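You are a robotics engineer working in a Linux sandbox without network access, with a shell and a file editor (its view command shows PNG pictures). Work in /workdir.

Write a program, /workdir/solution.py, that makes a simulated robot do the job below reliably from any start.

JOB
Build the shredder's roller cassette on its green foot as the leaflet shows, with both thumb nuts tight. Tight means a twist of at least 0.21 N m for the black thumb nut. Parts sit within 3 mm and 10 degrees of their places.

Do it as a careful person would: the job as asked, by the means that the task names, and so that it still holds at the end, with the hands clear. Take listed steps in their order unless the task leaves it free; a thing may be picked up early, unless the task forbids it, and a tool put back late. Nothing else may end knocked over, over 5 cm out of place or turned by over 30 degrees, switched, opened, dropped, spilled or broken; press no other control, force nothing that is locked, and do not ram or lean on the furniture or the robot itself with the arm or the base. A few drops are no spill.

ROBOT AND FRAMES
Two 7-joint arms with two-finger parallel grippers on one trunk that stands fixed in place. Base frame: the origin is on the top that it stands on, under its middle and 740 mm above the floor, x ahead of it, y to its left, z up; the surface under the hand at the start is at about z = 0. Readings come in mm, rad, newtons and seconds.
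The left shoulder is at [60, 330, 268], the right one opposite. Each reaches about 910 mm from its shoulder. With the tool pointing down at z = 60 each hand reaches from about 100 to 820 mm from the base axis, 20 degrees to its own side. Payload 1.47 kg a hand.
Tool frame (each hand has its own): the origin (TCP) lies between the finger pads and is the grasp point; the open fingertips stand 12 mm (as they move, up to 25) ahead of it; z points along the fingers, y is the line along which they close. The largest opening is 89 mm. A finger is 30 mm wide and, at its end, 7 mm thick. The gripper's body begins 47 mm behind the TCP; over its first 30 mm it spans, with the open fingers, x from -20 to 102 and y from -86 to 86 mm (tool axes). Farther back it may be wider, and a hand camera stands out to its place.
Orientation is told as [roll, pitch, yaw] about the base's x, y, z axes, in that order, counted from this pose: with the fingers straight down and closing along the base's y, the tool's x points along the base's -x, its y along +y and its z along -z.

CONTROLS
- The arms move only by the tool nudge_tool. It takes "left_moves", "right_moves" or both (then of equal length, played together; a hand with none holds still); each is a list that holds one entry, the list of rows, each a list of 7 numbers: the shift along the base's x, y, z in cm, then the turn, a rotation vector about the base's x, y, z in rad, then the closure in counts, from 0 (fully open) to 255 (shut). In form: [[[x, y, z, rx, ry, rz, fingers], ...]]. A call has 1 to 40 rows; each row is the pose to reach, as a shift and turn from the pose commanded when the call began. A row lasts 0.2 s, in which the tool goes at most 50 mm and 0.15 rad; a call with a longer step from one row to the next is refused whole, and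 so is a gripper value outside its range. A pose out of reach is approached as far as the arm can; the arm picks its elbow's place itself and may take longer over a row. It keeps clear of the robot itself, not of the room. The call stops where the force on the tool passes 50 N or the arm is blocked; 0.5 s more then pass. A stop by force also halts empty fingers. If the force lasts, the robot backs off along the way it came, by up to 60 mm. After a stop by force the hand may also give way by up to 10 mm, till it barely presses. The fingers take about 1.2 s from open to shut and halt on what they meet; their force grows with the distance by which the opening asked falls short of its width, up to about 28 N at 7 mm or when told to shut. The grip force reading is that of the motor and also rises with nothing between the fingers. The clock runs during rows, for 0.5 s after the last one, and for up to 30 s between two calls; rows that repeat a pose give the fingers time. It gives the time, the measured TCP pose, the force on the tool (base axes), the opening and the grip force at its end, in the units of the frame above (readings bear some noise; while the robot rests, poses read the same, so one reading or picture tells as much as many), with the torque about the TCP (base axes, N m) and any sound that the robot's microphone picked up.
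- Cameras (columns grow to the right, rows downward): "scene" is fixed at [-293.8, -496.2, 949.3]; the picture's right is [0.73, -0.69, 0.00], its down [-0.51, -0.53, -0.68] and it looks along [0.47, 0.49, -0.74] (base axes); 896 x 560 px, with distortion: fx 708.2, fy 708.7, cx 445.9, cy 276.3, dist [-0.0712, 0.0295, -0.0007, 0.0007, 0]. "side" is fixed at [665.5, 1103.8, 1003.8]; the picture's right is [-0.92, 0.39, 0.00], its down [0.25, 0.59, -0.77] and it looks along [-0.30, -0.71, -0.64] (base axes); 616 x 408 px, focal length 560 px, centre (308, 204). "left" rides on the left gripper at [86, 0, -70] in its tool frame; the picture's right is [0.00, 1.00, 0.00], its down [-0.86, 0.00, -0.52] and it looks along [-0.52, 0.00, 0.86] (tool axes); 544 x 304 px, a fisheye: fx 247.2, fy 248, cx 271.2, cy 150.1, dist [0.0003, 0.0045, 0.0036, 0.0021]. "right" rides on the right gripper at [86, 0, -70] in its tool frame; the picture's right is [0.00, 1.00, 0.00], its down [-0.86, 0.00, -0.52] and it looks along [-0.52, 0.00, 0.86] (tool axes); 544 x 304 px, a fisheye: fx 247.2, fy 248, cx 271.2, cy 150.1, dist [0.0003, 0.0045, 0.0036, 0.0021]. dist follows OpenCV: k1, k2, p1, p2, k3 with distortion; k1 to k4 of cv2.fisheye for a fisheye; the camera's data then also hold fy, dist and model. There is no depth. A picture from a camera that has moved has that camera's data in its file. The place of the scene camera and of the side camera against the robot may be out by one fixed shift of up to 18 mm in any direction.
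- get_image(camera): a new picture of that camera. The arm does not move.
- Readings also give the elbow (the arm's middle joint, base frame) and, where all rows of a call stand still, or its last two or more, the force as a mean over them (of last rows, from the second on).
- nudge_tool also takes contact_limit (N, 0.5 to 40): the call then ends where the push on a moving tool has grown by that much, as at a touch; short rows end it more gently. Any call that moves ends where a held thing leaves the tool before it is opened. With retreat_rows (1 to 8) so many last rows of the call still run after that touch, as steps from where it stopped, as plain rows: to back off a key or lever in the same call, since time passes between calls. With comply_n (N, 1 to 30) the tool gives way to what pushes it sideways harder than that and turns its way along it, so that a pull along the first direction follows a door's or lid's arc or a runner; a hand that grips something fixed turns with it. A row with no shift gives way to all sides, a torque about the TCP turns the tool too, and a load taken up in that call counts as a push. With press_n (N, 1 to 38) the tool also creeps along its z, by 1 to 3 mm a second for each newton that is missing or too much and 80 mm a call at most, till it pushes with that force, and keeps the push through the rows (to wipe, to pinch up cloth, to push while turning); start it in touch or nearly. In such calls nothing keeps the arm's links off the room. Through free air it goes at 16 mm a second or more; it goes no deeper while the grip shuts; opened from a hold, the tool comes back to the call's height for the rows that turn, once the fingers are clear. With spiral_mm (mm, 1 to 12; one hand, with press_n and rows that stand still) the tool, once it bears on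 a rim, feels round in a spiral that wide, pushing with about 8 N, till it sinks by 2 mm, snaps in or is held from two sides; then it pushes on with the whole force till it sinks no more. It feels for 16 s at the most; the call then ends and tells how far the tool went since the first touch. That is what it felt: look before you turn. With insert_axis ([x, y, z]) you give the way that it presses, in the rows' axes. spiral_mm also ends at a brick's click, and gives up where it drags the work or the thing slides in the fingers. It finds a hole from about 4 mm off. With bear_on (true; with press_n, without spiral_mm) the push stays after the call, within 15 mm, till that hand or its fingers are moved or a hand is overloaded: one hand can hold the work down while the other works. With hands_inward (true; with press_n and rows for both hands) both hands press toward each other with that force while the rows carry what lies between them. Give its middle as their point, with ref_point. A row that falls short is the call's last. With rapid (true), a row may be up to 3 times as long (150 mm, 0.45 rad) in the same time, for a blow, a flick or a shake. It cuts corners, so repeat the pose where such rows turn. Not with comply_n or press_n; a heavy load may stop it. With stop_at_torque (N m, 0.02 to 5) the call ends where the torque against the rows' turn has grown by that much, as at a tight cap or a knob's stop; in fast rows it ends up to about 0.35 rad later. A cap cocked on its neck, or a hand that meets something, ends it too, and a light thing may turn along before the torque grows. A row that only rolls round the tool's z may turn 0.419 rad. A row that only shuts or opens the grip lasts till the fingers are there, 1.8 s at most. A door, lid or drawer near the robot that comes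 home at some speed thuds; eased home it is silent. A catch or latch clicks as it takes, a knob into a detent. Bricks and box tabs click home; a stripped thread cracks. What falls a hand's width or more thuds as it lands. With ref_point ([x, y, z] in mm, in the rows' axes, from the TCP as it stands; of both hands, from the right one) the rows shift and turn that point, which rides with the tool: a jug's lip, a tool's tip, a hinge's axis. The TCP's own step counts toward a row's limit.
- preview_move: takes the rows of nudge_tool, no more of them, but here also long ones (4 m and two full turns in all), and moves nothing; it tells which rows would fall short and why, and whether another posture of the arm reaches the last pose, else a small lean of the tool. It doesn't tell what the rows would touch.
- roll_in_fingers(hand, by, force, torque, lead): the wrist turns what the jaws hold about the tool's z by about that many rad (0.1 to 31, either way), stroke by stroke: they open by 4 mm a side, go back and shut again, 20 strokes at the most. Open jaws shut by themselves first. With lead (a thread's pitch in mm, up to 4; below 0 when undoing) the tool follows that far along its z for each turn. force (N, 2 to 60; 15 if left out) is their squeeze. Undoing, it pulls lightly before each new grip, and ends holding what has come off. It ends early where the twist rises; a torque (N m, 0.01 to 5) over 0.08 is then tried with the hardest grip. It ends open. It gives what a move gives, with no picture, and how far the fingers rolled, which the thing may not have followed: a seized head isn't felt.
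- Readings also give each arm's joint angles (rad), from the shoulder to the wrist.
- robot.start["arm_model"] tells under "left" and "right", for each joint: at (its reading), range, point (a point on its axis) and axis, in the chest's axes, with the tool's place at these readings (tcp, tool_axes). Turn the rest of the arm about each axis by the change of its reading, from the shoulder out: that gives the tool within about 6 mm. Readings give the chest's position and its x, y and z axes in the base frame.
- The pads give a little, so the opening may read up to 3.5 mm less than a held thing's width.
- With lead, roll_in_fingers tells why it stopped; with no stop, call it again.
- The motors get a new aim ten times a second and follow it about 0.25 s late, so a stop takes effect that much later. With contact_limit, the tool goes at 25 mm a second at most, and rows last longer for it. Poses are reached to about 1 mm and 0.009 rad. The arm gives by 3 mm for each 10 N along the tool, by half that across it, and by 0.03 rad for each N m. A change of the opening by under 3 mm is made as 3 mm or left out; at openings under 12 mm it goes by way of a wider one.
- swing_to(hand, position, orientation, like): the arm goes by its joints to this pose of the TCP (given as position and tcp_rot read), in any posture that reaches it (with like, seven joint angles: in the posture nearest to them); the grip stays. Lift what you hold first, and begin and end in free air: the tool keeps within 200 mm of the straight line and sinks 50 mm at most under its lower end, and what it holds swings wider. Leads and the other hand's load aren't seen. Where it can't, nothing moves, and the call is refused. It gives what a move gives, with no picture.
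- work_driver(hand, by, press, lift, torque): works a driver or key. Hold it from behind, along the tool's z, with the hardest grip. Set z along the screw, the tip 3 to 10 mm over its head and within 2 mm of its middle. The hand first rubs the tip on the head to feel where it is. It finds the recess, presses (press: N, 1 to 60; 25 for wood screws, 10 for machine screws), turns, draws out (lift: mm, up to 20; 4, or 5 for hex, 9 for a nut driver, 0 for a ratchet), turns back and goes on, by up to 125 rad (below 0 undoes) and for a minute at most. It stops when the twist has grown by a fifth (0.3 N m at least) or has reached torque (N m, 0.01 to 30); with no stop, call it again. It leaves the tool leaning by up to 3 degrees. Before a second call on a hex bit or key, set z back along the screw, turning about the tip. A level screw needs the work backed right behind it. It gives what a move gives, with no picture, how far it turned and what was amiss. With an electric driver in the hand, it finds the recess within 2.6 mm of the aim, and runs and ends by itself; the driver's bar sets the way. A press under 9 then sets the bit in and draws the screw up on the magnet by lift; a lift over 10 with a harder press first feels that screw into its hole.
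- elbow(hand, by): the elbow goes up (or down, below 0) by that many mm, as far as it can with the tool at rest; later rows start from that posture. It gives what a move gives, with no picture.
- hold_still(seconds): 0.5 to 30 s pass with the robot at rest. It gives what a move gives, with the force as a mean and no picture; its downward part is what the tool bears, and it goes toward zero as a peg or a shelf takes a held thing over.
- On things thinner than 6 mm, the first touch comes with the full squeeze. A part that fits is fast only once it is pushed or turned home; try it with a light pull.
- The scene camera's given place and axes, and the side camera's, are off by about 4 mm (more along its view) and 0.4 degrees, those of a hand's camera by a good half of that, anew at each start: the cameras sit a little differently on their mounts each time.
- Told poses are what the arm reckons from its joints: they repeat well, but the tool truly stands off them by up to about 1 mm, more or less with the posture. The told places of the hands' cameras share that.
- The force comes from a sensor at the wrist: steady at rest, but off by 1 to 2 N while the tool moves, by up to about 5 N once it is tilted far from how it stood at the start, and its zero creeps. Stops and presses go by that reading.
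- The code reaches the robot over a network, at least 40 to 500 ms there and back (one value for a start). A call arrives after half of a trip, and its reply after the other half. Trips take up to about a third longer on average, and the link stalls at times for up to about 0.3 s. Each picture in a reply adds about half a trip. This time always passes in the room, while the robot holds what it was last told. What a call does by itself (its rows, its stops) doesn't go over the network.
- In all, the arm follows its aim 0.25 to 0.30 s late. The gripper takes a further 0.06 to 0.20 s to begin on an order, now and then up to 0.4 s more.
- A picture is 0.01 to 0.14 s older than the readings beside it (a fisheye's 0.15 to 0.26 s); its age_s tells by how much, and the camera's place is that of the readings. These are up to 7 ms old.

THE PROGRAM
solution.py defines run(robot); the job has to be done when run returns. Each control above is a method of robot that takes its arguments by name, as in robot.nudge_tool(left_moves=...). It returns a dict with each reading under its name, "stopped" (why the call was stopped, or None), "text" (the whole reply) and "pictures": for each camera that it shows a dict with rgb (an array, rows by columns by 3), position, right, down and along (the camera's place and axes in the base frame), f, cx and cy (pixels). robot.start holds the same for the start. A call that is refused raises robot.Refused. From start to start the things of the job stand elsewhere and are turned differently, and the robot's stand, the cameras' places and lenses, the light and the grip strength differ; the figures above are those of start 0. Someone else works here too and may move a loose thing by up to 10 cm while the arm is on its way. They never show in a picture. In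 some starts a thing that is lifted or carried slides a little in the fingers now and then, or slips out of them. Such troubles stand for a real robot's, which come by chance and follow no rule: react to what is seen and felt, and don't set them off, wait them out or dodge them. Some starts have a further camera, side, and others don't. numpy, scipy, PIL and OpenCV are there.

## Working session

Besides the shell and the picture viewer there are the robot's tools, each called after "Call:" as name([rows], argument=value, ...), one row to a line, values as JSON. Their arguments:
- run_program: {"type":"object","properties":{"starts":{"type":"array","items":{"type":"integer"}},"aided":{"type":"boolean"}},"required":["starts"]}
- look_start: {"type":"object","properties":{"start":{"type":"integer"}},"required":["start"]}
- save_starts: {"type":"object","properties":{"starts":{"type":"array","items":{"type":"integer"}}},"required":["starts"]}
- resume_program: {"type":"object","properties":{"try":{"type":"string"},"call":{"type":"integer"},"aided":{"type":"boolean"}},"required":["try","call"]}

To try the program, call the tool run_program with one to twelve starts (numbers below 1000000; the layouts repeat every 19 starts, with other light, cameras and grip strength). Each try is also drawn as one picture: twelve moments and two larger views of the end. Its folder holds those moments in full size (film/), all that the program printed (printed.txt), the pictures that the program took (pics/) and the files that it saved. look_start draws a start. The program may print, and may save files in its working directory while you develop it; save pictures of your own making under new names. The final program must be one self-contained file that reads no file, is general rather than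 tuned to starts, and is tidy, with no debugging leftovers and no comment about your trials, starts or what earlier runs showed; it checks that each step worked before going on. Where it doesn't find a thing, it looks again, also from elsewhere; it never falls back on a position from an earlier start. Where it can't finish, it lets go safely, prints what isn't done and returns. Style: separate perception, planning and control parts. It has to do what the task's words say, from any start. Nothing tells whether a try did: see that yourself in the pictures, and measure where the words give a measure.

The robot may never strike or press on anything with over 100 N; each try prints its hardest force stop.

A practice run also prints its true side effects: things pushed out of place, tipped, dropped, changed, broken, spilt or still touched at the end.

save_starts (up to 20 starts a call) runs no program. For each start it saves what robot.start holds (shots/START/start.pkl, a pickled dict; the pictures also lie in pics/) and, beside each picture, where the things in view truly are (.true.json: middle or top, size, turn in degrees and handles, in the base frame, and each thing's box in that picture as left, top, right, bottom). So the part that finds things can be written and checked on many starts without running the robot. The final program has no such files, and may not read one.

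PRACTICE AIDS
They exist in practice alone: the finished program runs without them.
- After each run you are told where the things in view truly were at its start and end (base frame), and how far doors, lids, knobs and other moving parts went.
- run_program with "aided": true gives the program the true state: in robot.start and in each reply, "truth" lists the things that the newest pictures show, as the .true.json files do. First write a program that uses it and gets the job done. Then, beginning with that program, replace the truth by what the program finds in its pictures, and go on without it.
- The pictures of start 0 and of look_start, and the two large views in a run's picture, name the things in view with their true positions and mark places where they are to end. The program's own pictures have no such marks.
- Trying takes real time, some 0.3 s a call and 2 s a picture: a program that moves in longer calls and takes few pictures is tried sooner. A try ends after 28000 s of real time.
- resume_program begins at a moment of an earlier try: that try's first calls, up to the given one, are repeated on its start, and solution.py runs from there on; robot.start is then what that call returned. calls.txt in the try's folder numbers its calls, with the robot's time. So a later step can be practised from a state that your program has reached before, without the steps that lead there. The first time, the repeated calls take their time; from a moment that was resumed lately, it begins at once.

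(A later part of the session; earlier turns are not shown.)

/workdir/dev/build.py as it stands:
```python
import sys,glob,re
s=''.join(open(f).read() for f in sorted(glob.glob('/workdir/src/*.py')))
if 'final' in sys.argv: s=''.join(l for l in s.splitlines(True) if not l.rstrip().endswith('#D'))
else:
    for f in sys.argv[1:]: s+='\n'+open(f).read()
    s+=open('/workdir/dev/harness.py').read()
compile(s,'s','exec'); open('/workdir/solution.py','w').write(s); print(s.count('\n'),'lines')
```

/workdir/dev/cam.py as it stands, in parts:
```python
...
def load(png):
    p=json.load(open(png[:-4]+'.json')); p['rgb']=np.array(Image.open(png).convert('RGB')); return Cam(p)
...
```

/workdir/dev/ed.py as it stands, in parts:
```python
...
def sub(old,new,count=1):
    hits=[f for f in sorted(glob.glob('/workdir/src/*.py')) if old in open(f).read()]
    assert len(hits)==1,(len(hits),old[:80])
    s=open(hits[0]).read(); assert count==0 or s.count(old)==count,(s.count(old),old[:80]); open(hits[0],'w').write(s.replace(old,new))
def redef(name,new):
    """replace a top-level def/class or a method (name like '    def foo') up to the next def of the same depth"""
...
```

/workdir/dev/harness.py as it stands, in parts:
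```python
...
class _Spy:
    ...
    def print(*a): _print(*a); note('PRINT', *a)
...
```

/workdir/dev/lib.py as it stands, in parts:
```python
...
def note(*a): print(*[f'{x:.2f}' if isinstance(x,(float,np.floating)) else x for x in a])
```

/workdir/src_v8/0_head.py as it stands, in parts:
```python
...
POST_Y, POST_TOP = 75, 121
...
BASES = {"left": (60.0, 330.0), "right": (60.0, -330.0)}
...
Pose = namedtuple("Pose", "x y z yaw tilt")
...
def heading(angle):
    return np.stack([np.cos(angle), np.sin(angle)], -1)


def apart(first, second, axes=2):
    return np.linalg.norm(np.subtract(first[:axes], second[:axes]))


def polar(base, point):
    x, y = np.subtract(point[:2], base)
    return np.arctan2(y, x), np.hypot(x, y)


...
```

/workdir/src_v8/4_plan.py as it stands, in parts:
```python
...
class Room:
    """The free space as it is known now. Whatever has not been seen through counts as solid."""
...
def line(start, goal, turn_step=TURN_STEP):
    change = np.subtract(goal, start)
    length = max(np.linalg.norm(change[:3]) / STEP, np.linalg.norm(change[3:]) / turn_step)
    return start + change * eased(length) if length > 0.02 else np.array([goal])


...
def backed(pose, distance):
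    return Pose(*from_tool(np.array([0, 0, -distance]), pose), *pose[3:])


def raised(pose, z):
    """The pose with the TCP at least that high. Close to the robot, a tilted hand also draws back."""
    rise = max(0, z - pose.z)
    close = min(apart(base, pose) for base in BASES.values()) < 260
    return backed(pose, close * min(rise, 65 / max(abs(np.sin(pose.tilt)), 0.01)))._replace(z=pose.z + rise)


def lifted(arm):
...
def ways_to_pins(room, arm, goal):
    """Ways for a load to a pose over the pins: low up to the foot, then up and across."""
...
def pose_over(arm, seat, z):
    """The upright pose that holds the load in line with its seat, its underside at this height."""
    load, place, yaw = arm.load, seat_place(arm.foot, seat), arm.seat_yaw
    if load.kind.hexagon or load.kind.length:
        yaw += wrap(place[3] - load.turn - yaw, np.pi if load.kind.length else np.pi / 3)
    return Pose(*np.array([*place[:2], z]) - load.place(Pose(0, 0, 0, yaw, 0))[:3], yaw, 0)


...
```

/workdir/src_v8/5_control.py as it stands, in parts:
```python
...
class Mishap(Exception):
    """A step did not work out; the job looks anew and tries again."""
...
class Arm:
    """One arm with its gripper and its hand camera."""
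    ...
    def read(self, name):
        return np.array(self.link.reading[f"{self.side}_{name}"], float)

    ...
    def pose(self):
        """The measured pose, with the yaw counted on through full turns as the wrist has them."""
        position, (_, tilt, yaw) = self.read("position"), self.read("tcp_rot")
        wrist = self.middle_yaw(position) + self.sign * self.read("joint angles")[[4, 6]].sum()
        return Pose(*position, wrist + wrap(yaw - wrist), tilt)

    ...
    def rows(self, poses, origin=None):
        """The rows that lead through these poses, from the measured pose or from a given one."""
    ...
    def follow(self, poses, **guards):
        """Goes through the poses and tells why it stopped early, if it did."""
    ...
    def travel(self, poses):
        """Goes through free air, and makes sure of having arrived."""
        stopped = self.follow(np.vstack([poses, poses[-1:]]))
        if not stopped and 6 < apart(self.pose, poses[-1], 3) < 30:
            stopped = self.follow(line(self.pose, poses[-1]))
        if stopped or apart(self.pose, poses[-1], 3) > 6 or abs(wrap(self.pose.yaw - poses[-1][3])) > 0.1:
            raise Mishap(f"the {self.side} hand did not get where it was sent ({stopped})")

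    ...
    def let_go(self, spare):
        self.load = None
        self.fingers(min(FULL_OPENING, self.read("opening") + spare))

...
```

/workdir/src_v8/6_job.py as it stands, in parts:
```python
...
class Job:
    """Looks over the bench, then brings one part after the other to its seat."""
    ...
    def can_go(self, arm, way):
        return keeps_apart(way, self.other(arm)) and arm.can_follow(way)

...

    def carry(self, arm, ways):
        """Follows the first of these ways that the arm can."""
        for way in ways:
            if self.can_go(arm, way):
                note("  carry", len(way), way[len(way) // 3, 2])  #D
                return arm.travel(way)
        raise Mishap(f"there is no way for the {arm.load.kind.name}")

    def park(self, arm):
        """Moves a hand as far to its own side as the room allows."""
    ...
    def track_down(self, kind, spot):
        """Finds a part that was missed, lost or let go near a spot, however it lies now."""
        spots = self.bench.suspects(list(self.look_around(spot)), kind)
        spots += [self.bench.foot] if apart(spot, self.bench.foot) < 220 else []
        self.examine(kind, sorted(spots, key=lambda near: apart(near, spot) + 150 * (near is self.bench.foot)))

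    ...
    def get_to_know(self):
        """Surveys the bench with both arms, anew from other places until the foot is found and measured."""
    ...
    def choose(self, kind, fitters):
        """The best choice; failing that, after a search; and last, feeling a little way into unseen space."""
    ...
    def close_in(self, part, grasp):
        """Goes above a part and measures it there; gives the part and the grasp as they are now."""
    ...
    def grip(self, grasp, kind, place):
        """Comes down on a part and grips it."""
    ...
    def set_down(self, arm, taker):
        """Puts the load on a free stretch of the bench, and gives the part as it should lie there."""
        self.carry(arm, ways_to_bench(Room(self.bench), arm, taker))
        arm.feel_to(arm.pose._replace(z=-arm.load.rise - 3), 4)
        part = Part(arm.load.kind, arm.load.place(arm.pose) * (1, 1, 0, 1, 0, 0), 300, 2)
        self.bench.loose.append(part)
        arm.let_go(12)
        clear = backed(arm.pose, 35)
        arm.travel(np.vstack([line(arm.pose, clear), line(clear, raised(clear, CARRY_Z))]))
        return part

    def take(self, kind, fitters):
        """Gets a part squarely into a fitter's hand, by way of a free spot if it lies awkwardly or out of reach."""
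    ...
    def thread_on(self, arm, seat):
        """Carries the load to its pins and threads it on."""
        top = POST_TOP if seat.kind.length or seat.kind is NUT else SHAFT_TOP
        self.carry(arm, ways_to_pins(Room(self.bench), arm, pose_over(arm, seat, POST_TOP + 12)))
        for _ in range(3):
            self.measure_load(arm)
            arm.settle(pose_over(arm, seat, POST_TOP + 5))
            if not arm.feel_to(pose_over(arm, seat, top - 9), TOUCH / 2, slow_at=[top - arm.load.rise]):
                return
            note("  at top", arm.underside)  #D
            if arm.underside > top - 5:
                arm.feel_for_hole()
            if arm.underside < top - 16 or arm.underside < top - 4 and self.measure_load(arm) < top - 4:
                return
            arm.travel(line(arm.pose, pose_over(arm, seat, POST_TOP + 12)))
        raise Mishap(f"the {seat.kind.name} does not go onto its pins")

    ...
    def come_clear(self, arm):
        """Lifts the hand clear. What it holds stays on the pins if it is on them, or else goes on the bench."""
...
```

```bash
cd /workdir; ls dev/x_*; cat dev/x_tilt.py; cat > dev/x_near.py <<'E'

def _build(self):
    self.get_to_know()
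    for part in self.bench.loose:
        part.certain = part.sightings > 1
    part = min((p for p in self.bench.loose if p.certain), key=lambda p: min(apart(b, p.place) for b in BASES.values()))
    for p in self.bench.loose:
        if p.kind is part.kind and p is not part: p.certain = False
    note('nearest', part.kind.name, part.place)
    try:
        self.take(part.kind, self.arms)
    finally:
        note('pose', np.array(self.active.pose), self.active.read('joint angles'), self.active.read('elbow'))
        note('ranges', [j['range'] for j in self.link.robot.start['arm_model'][self.active.side]['joints']] if 'joints' in self.link.robot.start['arm_model'][self.active.side] else self.link.robot.start['arm_model'][self.active.side])
Job.build = _build
_cf = Arm.can_follow
def _can_follow(self, poses):
    ok = _cf(self, poses)
    if not ok and self.load: note('   way', np.array(poses)[::-(len(poses) // 20 + 1)][::-1][:8].round(2).tolist())
    return ok
Arm.can_follow = _can_follow
E
python3 dev/build.py dev/x_near.py
```

```text
dev/x_always.py
dev/x_cal.py
dev/x_d1.py
dev/x_d2.py
dev/x_drop.py
dev/x_elbow.py
dev/x_first.py
dev/x_flip.py
dev/x_gears.py
dev/x_nut.py
dev/x_pop.py
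dev/x_refit.py
dev/x_relay.py
dev/x_tilt.py
# practice only: takes each kind with the steepest tilts and puts it down again
_fc = flat_choices; _want = [None]
def flat_choices(arm, part):
    for cost, pose, down_at in _fc(arm, part):
        if _want[0] is None or pose.tilt == _want[0]: yield cost, pose, down_at
def _build(self):
    for arm in self.arms: self.get_to_know(arm)
    for part in self.bench.loose: part.certain = part.sightings > 1
    for kind in (GEAR, RING, SPACER, BUSH, NUT, COVER):
        for tilt in (-0.58, 0.66):
            note('STEP', kind.name, 0, tilt, self.link.reading['time']); _want[0] = tilt
            try:
                choice = self.best_choice(kind)
                if choice is None: note('NONE'); continue
                part, grasp = self.close_in(*choice); self.grip(grasp, kind, part.place); self.bench.loose.remove(part)
                part = self.set_down(grasp.arm); part.certain = True; _want[0] = None
                g = best_grasp(Room(self.bench, without=part), grasp.arm, part); was = part.place.copy()
                part, g = self.close_in(part, g); note('RESULT', kind.name, tilt, part.place[:2] - was[:2])
            except Mishap as m:
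                print('Trying again, as', m); _want[0] = None; self.come_clear(self.active)
Job.build = _build
1991 lines
```

Call:
run_program(starts=[100], aided=true)

```text
start 100: the program ran to its end; ended at 169 s after 142 calls; force stops 0; side effects: hw spacer is still touched; picture: runs/059_start100/film.png
truly, at the start (base frame, mm): cream gear middle [434.0, 398.0, 6.0], turned 132.0 degrees; cream gear middle [244.0, 457.0, 6.0], turned -157.0 degrees; black gear cover middle [171.0, -43.0, 4.0], turned 6.0 degrees; ribbed steel ring middle [556.0, 412.0, 6.0], turned 172.0 degrees; blue spacer middle [479.0, -68.0, 6.0], turned 16.0 degrees; ribbed steel ring middle [392.0, -110.0, 6.0], turned -102.0 degrees; blue spacer middle [116.0, -257.0, 6.0], turned 13.0 degrees; ribbed steel ring middle [254.0, 326.0, 6.0], turned 60.0 degrees; blue spacer middle [507.0, 5.0, 6.0], turned -171.0 degrees; ribbed steel ring middle [153.0, 152.0, 6.0], turned 119.0 degrees; blue spacer middle [434.0, -221.0, 6.0], turned 122.0 degrees; ribbed steel ring middle [366.0, 235.0, 6.0], turned 134.0 degrees; blue spacer middle [378.0, -357.0, 6.0], turned -155.0 degrees; green end plate middle [551.0, -286.0, 5.0], turned 107.0 degrees; bronze bush middle [224.0, 35.0, 9.0], turned -76.0 degrees; bronze bush middle [411.0, 77.0, 9.0], turned 169.0 degrees
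truly, at the end (base frame, mm): cream gear middle [434.0, 398.0, 6.0], turned 132.0 degrees; cream gear middle [244.0, 457.0, 6.0], turned -157.0 degrees; black gear cover middle [171.0, -43.0, 4.0], turned 6.0 degrees; ribbed steel ring middle [556.0, 412.0, 6.0], turned 172.0 degrees; blue spacer middle [479.0, -68.0, 6.0], turned 16.0 degrees; ribbed steel ring middle [392.0, -110.0, 6.0], turned -102.0 degrees; blue spacer middle [117.0, -257.0, 6.0], turned 13.0 degrees; ribbed steel ring middle [254.0, 326.0, 6.0], turned 60.0 degrees; blue spacer middle [507.0, 5.0, 6.0], turned -171.0 degrees; ribbed steel ring middle [153.0, 152.0, 6.0], turned 119.0 degrees; blue spacer middle [434.0, -221.0, 6.0], turned 122.0 degrees; ribbed steel ring middle [366.0, 235.0, 6.0], turned 134.0 degrees; blue spacer middle [378.0, -357.0, 6.0], turned -155.0 degrees; green end plate middle [551.0, -286.0, 5.0], turned 107.0 degrees; bronze bush middle [224.0, 35.0, 9.0], turned -76.0 degrees; bronze bush middle [411.0, 77.0, 9.0], turned 169.0 degrees
Not done, as there is no way for the spacer. Still to be fitted: gear, gear, gear cover, ring, spacer, ring, spacer, ring, spacer, ring, spacer, ring, spacer, end plate, bush, bush, thumb nut, thumb nut.
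The right hand may not be clear, as there is no way for the spacer.
sim 157 s, real 137 s, cpu 25 s, 142 calls, 25 pics
```

```bash
cd /workdir; grep -v "^    pic\|truth" runs/059_start100/log.txt | cut -c1-600 | head -50; grep "^pose\|^ranges" runs/059_start100/log.txt | cut -c1-1500
```

```text
  elbow right 94.04 68.00
  parked right True [ 278.1 -641.8]
  elbow left 82.39 61.32
  elbow left 95.80 65.15
  parked left True [277.3 641.7]
  elbow right 87.54 58.09
gauge right [329.47  49.3 ] -0.16 [-0.62 -1.28  3.76  0.74 -0.32 -0.36] 0.83 4
  elbow right 162.33 45.90
  parked right True [ 278.5 -641.1]
gauge left [330.38  49.37] 0.09 [-1.17  2.43 -1.32  0.18 -0.41 -0.24] 0.86 4
label 0.99 0.00
nearest spacer [ 119.99 -258.54    0.      0.      0.      0.  ]
  parked left True [277.7 641.2]
  closer [ 115.61 -257.67    0.      0.      0.      0.  ] [ 119.51 -253.77   30.35   -2.36   -0.58] 45 13.89
  grip 29.6 17.3 [-0.01 -0.33  0.25  0.    0.  ]
  relay right right
    preview right hand would fall short: row 1, 2, 3 (row 1: the arm would meet the robot's body; short by 3.0 mm and 0.0 rad; another posture of the arm reaches the last pose)
   way [[122.59, -250.99, 38.6, -2.35, -0.58], [128.78, -244.78, 54.6, -2.35, -0.58], [131.87, -241.67, 62.6, -2.35, -0.58], [141.61, -235.62, 62.6, -2.38, -0.58], [162.32, -225.07, 62.6, -2.44, -0.58], [196.15, -213.41, 62.6, -2.53, -0.58], [232.69, -207.13, 62.6, -2.62, -0.58], [271.23, -206.62, 62.6, -2.71, -0.58]]
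    preview right hand would fall short: row 1, 2, 3, 4 (row 1: the arm would meet the robot's body; short by 3.0 mm and 0.0 rad; another posture of the arm reaches the last pose)
   way [[122.59, -250.99, 38.6, -2.35, -0.58], [128.78, -244.78, 54.6, -2.35, -0.58], [131.87, -241.67, 62.6, -2.35, -0.58], [136.18, -242.62, 62.6, -2.39, -0.58], [144.89, -245.02, 62.6, -2.46, -0.58], [158.41, -249.76, 62.6, -2.56, -0.58], [172.81, -255.73, 62.6, -2.66, -0.58], [188.48, -263.05, 62.6, -2.76, -0.58]]
    preview right hand would fall short: row 1, 2, 3 (row 1: the arm would meet the robot's body; short by 3.0 mm and 0.0 rad; another posture of the arm reaches the last pose)
   way [[122.59, -250.99, 38.6, -2.35, -0.58], [128.78, -244.78, 54.6, -2.35, -0.58], [131.87, -241.67, 62.6, -2.35, -0.58], [140.07, -236.83, 62.6, -2.38, -0.58], [157.38, -228.31, 62.6, -2.43, -0.58], [185.39, -218.61, 62.6, -2.52, -0.58], [215.46, -212.89, 62.6, -2.6, -0.58], [247.13, -211.39, 62.6, -2.68, -0.58]]
    preview right hand would fall short: row 1, 2, 3 (row 1: the arm would meet the robot's body; short by 3.0 mm and 0.0 rad; another posture of the arm reaches the last pose)
   way [[122.59, -250.99, 38.6, -2.35, -0.58], [128.78, -244.78, 54.6, -2.35, -0.58], [131.87, -241.67, 62.6, -2.35, -0.58], [141.69, -233.6, 62.6, -2.37, -0.58], [162.18, -218.74, 62.6, -2.41, -0.58], [194.06, -200.51, 62.6, -2.47, -0.58], [225.75, -188.06, 62.6, -2.53, -0.58], [255.57, -181.84, 62.6, -2.59, -0.58]]
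    preview right hand would fall short: row 1, 2, 3 (row 1: the arm would meet the robot's body; short by 3.0 mm and 0.0 rad; another posture of the arm reaches the last pose)
   way [[122.59, -250.99, 38.6, -2.35, -0.58], [128.78, -244.78, 54.6, -2.35, -0.58], [131.87, -241.67, 62.6, -2.35, -0.58], [139.12, -239.76, 62.6, -2.39, -0.58], [154.3, -237.2, 62.6, -2.46, -0.58], [178.42, -236.75, 62.6, -2.57, -0.58], [203.61, -240.62, 62.6, -2.69, -0.58], [229.2, -249.02, 62.6, -2.8, -0.58]]
    preview right hand would fall short: row 1, 2, 3, 4 (row 1: the arm would meet the robot's body; short by 3.0 mm and 0.0 rad; another posture of the arm reaches the last pose)
   way [[122.59, -250.99, 38.6, -2.35, -0.58], [128.78, -244.78, 54.6, -2.35, -0.58], [131.87, -241.67, 62.6, -2.35, -0.58], [136.44, -240.31, 62.6, -2.38, -0.58], [145.93, -238.01, 62.6, -2.42, -0.58], [161.24, -235.46, 62.6, -2.49, -0.58], [178.2, -233.85, 62.6, -2.56, -0.58], [197.22, -233.15, 62.6, -2.63, -0.58]]
    preview right hand would fall short: row 1, 2 (row 1: the arm would meet the robot's body; short by 22.0 mm and 0.0 rad; another posture of the arm reaches the last pose)
   way [[128.78, -244.78, 54.6, -2.35, -0.58], [136.26, -242.1, 62.6, -2.39, -0.58], [159.17, -246.71, 62.6, -2.54, -0.58], [190.09, -257.33, 62.6, -2.73, -0.58], [226.56, -274.75, 62.6, -2.92, -0.58], [268.84, -302.46, 62.6, -3.11, -0.58], [314.07, -344.76, 62.6, -3.3, -0.58], [356.04, -404.7, 62.6, -3.49, -0.58]]
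    preview right hand would fall short: row 1, 2, 3 (row 1: the arm would meet the robot's body; short by 3.0 mm and 0.0 rad; another posture of the arm reaches the last pose)
   way [[122.59, -250.99, 38.6, -2.35, -0.58], [128.78, -244.78, 54.6, -2.35, -0.58], [131.87, -241.67, 62.6, -2.35, -0.58], [140.58, -236.79, 62.6, -2.38, -0.58], [159.03, -228.38, 62.6, -2.44, -0.58], [188.97, -219.39, 62.6, -2.53, -0.58], [221.15, -215.08, 62.6, -2.62, -0.58], [254.94, -215.76, 62.6, -2.71, -0.58]]
    preview right hand would fall short: row 1, 2, 3, 4, 5, 6, 7, 8 (row 1: the arm would meet the robot's body; short by 9.0 mm and 0.0 rad; another posture of the arm reaches the last pose)
   way [[123.32, -250.26, 41.8, -2.35, -0.58], [130.97, -242.58, 64.2, -2.35, -0.58], [142.43, -231.07, 97.8, -2.35, -0.58], [153.9, -219.55, 131.4, -2.35, -0.58], [161.54, -211.88, 153.8, -2.35, -0.58], [165.36, -208.04, 165.0, -2.35, -0.58], [176.18, -204.4, 165.0, -2.39, -0.58], [198.86, -198.95, 165.0, -2.46, -0.58]]
    preview right hand would fall short: row 1, 2, 3, 4, 5 (row 1: the arm would meet the robot's body; short by 34.0 mm and 0.0 rad; another posture of the arm reaches the last pose)
   way [[130.97, -242.58, 64.2, -2.35, -0.58], [153.9, -219.55, 131.4, -2.35, -0.58], [165.36, -208.04, 165.0, -2.35, -0.58], [190.62, -210.59, 165.0, -2.47, -0.58], [242.52, -229.05, 165.0, -2.72, -0.58], [291.49, -265.97, 165.0, -2.96, -0.58], [331.63, -320.64, 165.0, -3.2, -0.58], [357.29, -390.56, 165.0, -3.44, -0.58]]
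    preview right hand would fall short: row 1, 2, 3, 4, 5 (row 1: the arm would meet the robot's body; short by 34.0 mm and 0.0 rad; another posture of the arm reaches the last pose)
   way [[130.97, -242.58, 64.2, -2.35, -0.58], [153.9, -219.55, 131.4, -2.35, -0.58], [165.36, -208.04, 165.0, -2.35, -0.58], [191.33, -208.01, 165.0, -2.47, -0.58], [245.95, -221.29, 165.0, -2.69, -0.58], [299.6, -253.38, 165.0, -2.92, -0.58], [346.53, -304.15, 165.0, -3.14, -0.58], [381.14, -371.84, 165.0, -3.37, -0.58]]
    preview right hand would fall short: row 1, 2, 3, 4, 5 (row 1: the arm would meet the robot's body; short by 34.0 mm and 0.0 rad; another posture of the arm reaches the last pose)
   way [[130.97, -242.58, 64.2, -2.35, -0.58], [153.9, -219.55, 131.4, -2.35, -0.58], [165.36, -208.04, 165.0, -2.35, -0.58], [189.67, -209.56, 165.0, -2.47, -0.58], [240.07, -224.73, 165.0, -2.69, -0.58], [288.77, -256.84, 165.0, -2.92, -0.58], [330.69, -305.58, 165.0, -3.14, -0.58], [360.85, -369.19, 165.0, -3.37, -0.58]]
    preview right hand would fall short: row 1, 2, 3, 4, 5, 6, 7 (row 1: the arm would meet the robot's body; short by 9.0 mm and 0.0 rad; another posture of the arm reaches the last pose)
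   way [[123.32, -250.26, 41.8, -2.35, -0.58], [130.97, -242.58, 64.2, -2.35, -0.58], [142.43, -231.07, 97.8, -2.35, -0.58], [153.9, -219.55, 131.4, -2.35, -0.58], [161.54, -211.88, 153.8, -2.35, -0.58], [165.36, -208.04, 165.0, -2.35, -0.58], [176.69, -199.68, 165.0, -2.38, -0.58], [200.33, -184.08, 165.0, -2.42, -0.58]]
    preview right hand would fall short: row 1, 2, 3, 4, 5, 6, 7, 8 (row 1: the arm would meet the robot's body; short by 9.0 mm and 0.0 rad; another posture of the arm reaches the last pose)
   way [[123.32, -250.26, 41.8, -2.35, -0.58], [130.97, -242.58, 64.2, -2.35, -0.58], [142.43, -231.07, 97.8, -2.35, -0.58], [153.9, -219.55, 131.4, -2.35, -0.58], [161.54, -211.88, 153.8, -2.35, -0.58], [165.36, -208.04, 165.0, -2.35, -0.58], [174.76, -202.57, 165.0, -2.38, -0.58], [194.35, -192.65, 165.0, -2.42, -0.58]]
    preview right hand would fall short: row 1, 2, 3, 4, 5, 6, 7, 8 (row 1: the arm would meet the robot's body; short by 9.0 mm and 0.0 rad; another posture of the arm reaches the last pose)
   way [[123.32, -250.26, 41.8, -2.35, -0.58], [130.97, -242.58, 64.2, -2.35, -0.58], [142.43, -231.07, 97.8, -2.35, -0.58], [153.9, -219.55, 131.4, -2.35, -0.58], [161.54, -211.88, 153.8, -2.35, -0.58], [165.36, -208.04, 165.0, -2.35, -0.58], [174.95, -205.52, 165.0, -2.39, -0.58], [194.94, -202.03, 165.0, -2.46, -0.58]]
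    preview right hand would fall short: row 1, 2, 3, 4, 5 (row 1: the arm would meet the robot's body; short by 9.0 mm and 0.0 rad; another posture of the arm reaches the last pose)
   way [[123.32, -250.26, 41.8, -2.35, -0.58], [142.43, -231.07, 97.8, -2.35, -0.58], [161.54, -211.88, 153.8, -2.35, -0.58], [173.44, -207.86, 165.0, -2.39, -0.58], [215.56, -213.57, 165.0, -2.57, -0.58], [267.05, -235.86, 165.0, -2.8, -0.58], [314.81, -275.43, 165.0, -3.02, -0.58], [353.72, -331.41, 165.0, -3.24, -0.58]]
pose [ 119.5  -254.1    30.6    -2.35   -0.58] [ 0.38 -0.34  0.54  3.04  0.25  1.   -0.14] [  -2.  -325.9  559. ]
ranges {'at': [1.09903, -0.41399, -0.40509, 1.94063, -0.15882, 1.58441, -2.41938], 'range': [[-3.05433, 3.05433], [-2.02458, 2.05949], [-3.05433, 3.05433], [-0.05236, 3.15905], [-3.05433, 3.05433], [-1.65806, 3.10669], [-3.05433, 3.05433]], 'point': [[60.0, -330.0, 0.0], [60.0, -330.0, 0.0], [6.4, -435.0, 268.3], [44.9, -405.0, 287.7], [309.1, -188.4, 368.9], [309.1, -188.4, 368.9], [366.1, -138.1, 271.9]], 'axis': [[0.0, 0.0, 1.0], [-0.8908, 0.4544, 0.0], [-0.1828, -0.3583, 0.9155], [-0.6547, 0.7391, 0.1585], [0.7499, 0.6614, 0.0137], [-0.6615, 0.75, 0.0004], [-0.0002, 0.0004, -1.0]], 'slides
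pose [ 119.5  -254.1    30.6    -2.35   -0.58] [ 0.38 -0.34  0.54  3.04  0.25  1.   -0.14] [  -2.  -325.9  559. ]
ranges {'at': [1.09903, -0.41399, -0.40509, 1.94063, -0.15882, 1.58441, -2.41938], 'range': [[-3.05433, 3.05433], [-2.02458, 2.05949], [-3.05433, 3.05433], [-0.05236, 3.15905], [-3.05433, 3.05433], [-1.65806, 3.10669], [-3.05433, 3.05433]], 'point': [[60.0, -330.0, 0.0], [60.0, -330.0, 0.0], [6.4, -435.0, 268.3], [44.9, -405.0, 287.7], [309.1, -188.4, 368.9], [309.1, -188.4, 368.9], [366.1, -138.1, 271.9]], 'axis': [[0.0, 0.0, 1.0], [-0.8908, 0.4544, 0.0], [-0.1828, -0.3583, 0.9155], [-0.6547, 0.7391, 0.1585], [0.7499, 0.6614, 0.0137], [-0.6615, 0.75, 0.0004], [-0.0002, 0.0004, -1.0]], 'slides': [False, False, False, False, False, False, False], 'tcp': [366.1, -138.0, 122.1], 'tool_axes': [[-1.0, -0.0005, 0.0002], [-0.0005, 1.0, 0.0004], [-0.0002, 0.0004, -1.0]]}
```

```bash
cd /workdir; cat > dev/x_near2.py <<'E'

def _build(self):
    self.get_to_know()
    for part in self.bench.loose:
        part.certain = part.sightings > 1
    part = min((p for p in self.bench.loose if p.certain), key=lambda p: min(apart(b, p.place) for b in BASES.values()))
    for p in self.bench.loose:
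        if p.kind is part.kind and p is not part: p.certain = False
    note('nearest', part.kind.name, part.place)
    part, grasp = self.choose(part.kind, self.arms)
    arm = grasp.arm
    part, grasp = self.close_in(part, grasp)
    def probe(tag):
        p = arm.pose; out = heading(polar(arm.base, p)[0])
        note('PROBE', tag, np.array(p), arm.read('joint angles'), arm.read('elbow'), arm.read('opening'))
        for slope in (0, .3, .55, .66, .8, 1, 1.5, 3, 10):
            res = []
            for rise in (2, 8, 16, 32, 60):
                if slope * rise > 200: continue
                g = Pose(*(np.array(p[:2]) + slope * rise * out), p.z + rise, p.yaw, p.tilt)
                t = arm.link.robot.r.preview_move(**arm.rows(line(p, g)))['text']
                res.append('x' if 'would fall short' in t else 'o')
            note('  slope', slope, ''.join(res))
    probe('hover')
    self.grip(grasp, part.kind, part.place)
    probe('gripped')
    arm.let_go(12)
    probe('open')
    st = arm.follow(line(arm.pose, backed(arm.pose, 62)))
    note('backed', st, np.array(arm.pose), arm.read('joint angles'))
    probe('backed')
Job.build = _build
E
python3 dev/build.py dev/x_near2.py
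```

```text
2002 lines
```

Call:
run_program(starts=[100], aided=true)

```text
start 100: the program ran to its end; ended at 206 s after 273 calls; force stops 0; side effects: none; picture: runs/060_start100/film.png
truly, at the start (base frame, mm): cream gear middle [434.0, 398.0, 6.0], turned 132.0 degrees; cream gear middle [244.0, 457.0, 6.0], turned -157.0 degrees; black gear cover middle [171.0, -43.0, 4.0], turned 6.0 degrees; ribbed steel ring middle [556.0, 412.0, 6.0], turned 172.0 degrees; blue spacer middle [479.0, -68.0, 6.0], turned 16.0 degrees; ribbed steel ring middle [392.0, -110.0, 6.0], turned -102.0 degrees; blue spacer middle [116.0, -257.0, 6.0], turned 13.0 degrees; ribbed steel ring middle [254.0, 326.0, 6.0], turned 60.0 degrees; blue spacer middle [507.0, 5.0, 6.0], turned -171.0 degrees; ribbed steel ring middle [153.0, 152.0, 6.0], turned 119.0 degrees; blue spacer middle [434.0, -221.0, 6.0], turned 122.0 degrees; ribbed steel ring middle [366.0, 235.0, 6.0], turned 134.0 degrees; blue spacer middle [378.0, -357.0, 6.0], turned -155.0 degrees; green end plate middle [551.0, -286.0, 5.0], turned 107.0 degrees; bronze bush middle [224.0, 35.0, 9.0], turned -76.0 degrees; bronze bush middle [411.0, 77.0, 9.0], turned 169.0 degrees
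truly, at the end (base frame, mm): cream gear middle [434.0, 398.0, 6.0], turned 132.0 degrees; cream gear middle [244.0, 457.0, 6.0], turned -157.0 degrees; black gear cover middle [171.0, -43.0, 4.0], turned 6.0 degrees; ribbed steel ring middle [556.0, 412.0, 6.0], turned 172.0 degrees; blue spacer middle [479.0, -68.0, 6.0], turned 16.0 degrees; ribbed steel ring middle [392.0, -110.0, 6.0], turned -102.0 degrees; blue spacer middle [116.0, -257.0, 6.0], turned 13.0 degrees; ribbed steel ring middle [254.0, 326.0, 6.0], turned 60.0 degrees; blue spacer middle [507.0, 5.0, 6.0], turned -171.0 degrees; ribbed steel ring middle [153.0, 152.0, 6.0], turned 119.0 degrees; blue spacer middle [434.0, -221.0, 6.0], turned 122.0 degrees; ribbed steel ring middle [366.0, 235.0, 6.0], turned 134.0 degrees; blue spacer middle [378.0, -357.0, 6.0], turned -155.0 degrees; green end plate middle [551.0, -286.0, 5.0], turned 107.0 degrees; bronze bush middle [224.0, 35.0, 9.0], turned -76.0 degrees; bronze bush middle [411.0, 77.0, 9.0], turned 169.0 degrees
The cassette is built and both thumb nuts are tight.
sim 206 s, real 152 s, cpu 24 s, 101 calls, 25 pics
```

```bash
cd /workdir; grep -v "^    pic\|truth" runs/060_start100/log.txt | cut -c1-300 | tail -50
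```

```text
label 0.99 0.00
nearest spacer [ 119.95 -258.37    0.      0.      0.      0.  ]
  elbow left 81.09 59.26
  parked left True [277.2 641.3]
  closer [ 116.15 -257.11    0.      0.      0.      0.  ] [ 120.05 -253.21   30.35   -2.36   -0.58] 38 14.63
PROBE hover [ 147.7  -230.2    81.9    -2.36   -0.58] [ 0.29 -0.45  0.57  2.88  0.23  1.24 -0.18] [ -33.1 -327.9  550.9] 44.7
  slope 0 ooooo
  slope 0.30 ooooo
  slope 0.55 ooooo
  slope 0.66 ooooo
  slope 0.80 ooooo
  slope 1 ooooo
  slope 1.50 ooooo
  slope 3 ooooo
  slope 10 ooo
  grip 29.6 17.6 [-0.65 -0.09 -0.65  0.01  0.  ]
PROBE gripped [ 119.4  -253.3    29.7    -2.35   -0.58] [ 0.32 -0.35  0.62  3.04  0.28  1.01 -0.16] [  -7.8 -320.1  557.9] 29.6
  slope 0 oxxxx
  slope 0.30 oxxxx
  slope 0.55 ooxxo
  slope 0.66 ooooo
  slope 0.80 ooooo
  slope 1 ooooo
  slope 1.50 ooooo
  slope 3 ooooo
  slope 10 ooo
PROBE open [ 119.3  -253.3    29.6    -2.35   -0.58] [ 0.32 -0.35  0.62  3.04  0.28  1.01 -0.16] [  -6.9 -320.   557.9] 41.6
  slope 0 oxxxx
  slope 0.30 oxxxx
  slope 0.55 ooooo
  slope 0.66 ooooo
  slope 0.80 ooooo
  slope 1 ooooo
  slope 1.50 ooooo
  slope 3 ooooo
  slope 10 ooo
backed None [ 143.7  -229.2    82.6    -2.35   -0.58] [ 0.31 -0.46  0.57  2.89  0.24  1.25 -0.18]
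PROBE backed [ 143.7  -229.2    82.6    -2.35   -0.58] [ 0.31 -0.46  0.57  2.89  0.24  1.25 -0.18] [ -35.  -330.9  549.9] 41.6
  slope 0 ooooo
  slope 0.30 ooooo
  slope 0.55 ooooo
  slope 0.66 ooooo
  slope 0.80 ooooo
  slope 1 ooooo
  slope 1.50 ooooo
  slope 3 ooooo
  slope 10 ooo
PRINT The cassette is built and both thumb nuts are tight.
  parked right True [ 277.  -641.6]
PRINT sim 206 s, real 152 s, cpu 24 s, 101 calls, 25 pics
```

```bash
cd /workdir/dev; grep -n -A8 "def carry" ../src/6_job.py; grep -n "self.carry(" ../src/6_job.py; python3 - <<'E'
from ed import *
redef('def raised', '''def raised(pose, z):
    """The pose with the TCP at least that high. Close to the robot, a tilted hand first draws back along itself."""
    rise = max(0, z - pose.z)
    close = min(apart(base, pose) for base in BASES.values()) < 260
    back = min(rise / np.cos(pose.tilt), 65 / max(abs(np.sin(pose.tilt)), 0.01))
    return backed(pose, close * back)._replace(z=pose.z + rise)
''')
redef('    def carry', '''    def carry(self, arm, ways):
        """Follows the first of these ways that the arm can; tells whether there was one."""
        for way in ways:
            if self.can_go(arm, way):
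                arm.travel(way)
                return True
        arm.failed_grasps.append(arm.pose)
        return False
''')
sub('''        self.carry(arm, ways_to_pins(Room(self.bench), arm, pose_over(arm, seat, POST_TOP + 12)))
''','''        if not self.carry(arm, ways_to_pins(Room(self.bench), arm, pose_over(arm, seat, POST_TOP + 12))):
            raise Mishap(f"there is no way for the {seat.kind.name}")
''')
sub('''"""Puts the load on a free stretch of the bench, and gives the part as it should lie there."""''',
'''"""Puts the load on a free stretch of the bench, or else right below; gives the part as it should lie there."""''')
E
cd ..; diff -r src src_v8; python3 - <<'E'
import json,glob,numpy as np
B=[(60,330),(60,-330)]
out=[]
for s in range(1000,1100):
    seen={}
    for f in glob.glob(f'/workdir/shots/{s}/pics/*.true.json'):
        d=json.load(open(f))
        d=d if isinstance(d,list) else d.get('things',d)
        for t in d:
            c=t.get('centre') or t.get('middle')
            if c: seen[(t['name'],round(c[0]),round(c[1]))]=min(np.hypot(c[0]-b[0],c[1]-b[1]) for b in B)
    for k,v in seen.items():
        if v<125: out.append((round(v),s,k))
for o in sorted(out): print(o)
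E
```

```text
63:    def carry(self, arm, ways):
64-        """Follows the first of these ways that the arm can."""
65-        for way in ways:
66-            if self.can_go(arm, way):
67-                note("  carry", len(way), way[len(way) // 3, 2])  #D
68-                return arm.travel(way)
69-        raise Mishap(f"there is no way for the {arm.load.kind.name}")
70-
71-    def park(self, arm):
281:        self.carry(arm, ways_to_bench(Room(self.bench), arm, taker))
329:        self.carry(arm, ways_to_pins(Room(self.bench), arm, pose_over(arm, seat, POST_TOP + 12)))
diff -r src/4_plan.py src_v8/4_plan.py
123c123
<     """The pose with the TCP at least that high. Close to the robot, a tilted hand first draws back along itself."""
---
>     """The pose with the TCP at least that high. Close to the robot, a tilted hand also draws back."""
126,127c126
<     back = min(rise / np.cos(pose.tilt), 65 / max(abs(np.sin(pose.tilt)), 0.01))
<     return backed(pose, close * back)._replace(z=pose.z + rise)
---
>     return backed(pose, close * min(rise, 65 / max(abs(np.sin(pose.tilt)), 0.01)))._replace(z=pose.z + rise)
diff -r src/6_job.py src_v8/6_job.py
64c64
<         """Follows the first of these ways that the arm can; tells whether there was one."""
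---
>         """Follows the first of these ways that the arm can."""
67,70c67,69
<                 arm.travel(way)
<                 return True
<         arm.failed_grasps.append(arm.pose)
<         return False
---
>                 note("  carry", len(way), way[len(way) // 3, 2])  #D
>                 return arm.travel(way)
>         raise Mishap(f"there is no way for the {arm.load.kind.name}")
281c280
<         """Puts the load on a free stretch of the bench, or else right below; gives the part as it should lie there."""
---
>         """Puts the load on a free stretch of the bench, and gives the part as it should lie there."""
330,331c329
<         if not self.carry(arm, ways_to_pins(Room(self.bench), arm, pose_over(arm, seat, POST_TOP + 12))):
<             raise Mishap(f"there is no way for the {seat.kind.name}")
---
>         self.carry(arm, ways_to_pins(Room(self.bench), arm, pose_over(arm, seat, POST_TOP + 12)))
(93, 1012, ('blue spacer', 116, -256))
(93, 1031, ('blue spacer', 116, -256))
(93, 1050, ('blue spacer', 116, -256))
(93, 1069, ('blue spacer', 116, -256))
(93, 1088, ('blue spacer', 116, -256))
(104, 1007, ('cream gear', 85, 229))
(104, 1026, ('cream gear', 85, 229))
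(104, 1045, ('cream gear', 85, 229))
(104, 1064, ('cream gear', 85, 229))
(104, 1083, ('cream gear', 85, 229))
(108, 1000, ('ribbed steel ring', 94, 228))
(108, 1018, ('blue spacer', 167, -347))
(108, 1019, ('ribbed steel ring', 94, 228))
(108, 1037, ('blue spacer', 167, -347))
(108, 1038, ('ribbed steel ring', 94, 228))
(108, 1056, ('blue spacer', 167, -347))
(108, 1057, ('ribbed steel ring', 94, 228))
(108, 1075, ('blue spacer', 167, -347))
(108, 1076, ('ribbed steel ring', 94, 228))
(108, 1094, ('blue spacer', 167, -347))
(108, 1095, ('ribbed steel ring', 94, 228))
(109, 1004, ('cream gear', 167, 350))
(109, 1011, ('ribbed steel ring', 167, 348))
(109, 1030, ('ribbed steel ring', 167, 348))
(109, 1042, ('cream gear', 167, 350))
(109, 1049, ('ribbed steel ring', 167, 348))
(109, 1061, ('cream gear', 167, 350))
(109, 1068, ('ribbed steel ring', 167, 348))
(109, 1080, ('cream gear', 167, 350))
(109, 1087, ('ribbed steel ring', 167, 348))
(110, 1023, ('cream gear', 168, 350))
(110, 1099, ('cream gear', 168, 350))
(124, 1007, ('blue spacer', 184, -322))
(124, 1026, ('blue spacer', 184, -322))
(124, 1045, ('blue spacer', 184, -323))
(124, 1064, ('blue spacer', 184, -322))
(124, 1083, ('blue spacer', 184, -323))
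(125, 1015, ('ribbed steel ring', 127, 435))
(125, 1034, ('ribbed steel ring', 127, 435))
(125, 1053, ('ribbed steel ring', 127, 435))
(125, 1072, ('ribbed steel ring', 127, 435))
(125, 1091, ('ribbed steel ring', 127, 435))
```

```bash
cd /workdir; cat > dev/x_near.py <<'E'

_carry = Job.carry; _block = [0]
def _c(self, arm, ways):
    if _block[0]:
        _block[0] -= 1; note('BLOCKED'); return _carry(self, arm, [])
    ok = _carry(self, arm, ways); note('CARRY', ok); return ok
Job.carry = _c
def _build(self):
    self.get_to_know()
    for part in self.bench.loose:
        part.certain = part.sightings > 1
    near = sorted((p for p in self.bench.loose if p.certain and min(apart(b, p.place) for b in BASES.values()) < 135), key=lambda p: min(apart(b, p.place) for b in BASES.values()))
    for n, part in enumerate(near):
        others = [p for p in self.bench.loose if p.kind is part.kind and p.certain and apart(p.place, part.place) > 15]
        for p in others: p.certain = False; p.sightings = 1
        note('NEAR', part.kind.name, part.place)
        _block[0] = int(n == 0 and self.link.robot.start['left_position'][2] * 10 % 2 < 1)
        for _ in range(3):
            try:
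                arm = self.take(part.kind, self.arms)
                self.set_down(arm, arm).certain = True
                note('DONE'); break
            except Mishap as m:
                print('Trying again, as', m); spot = self.active.pose; self.come_clear(self.active); self.track_down(part.kind, spot)
        for p in others: p.certain = True; p.sightings = 2
Job.build = _build
E
python3 dev/build.py dev/x_near.py
```

```text
1999 lines
```

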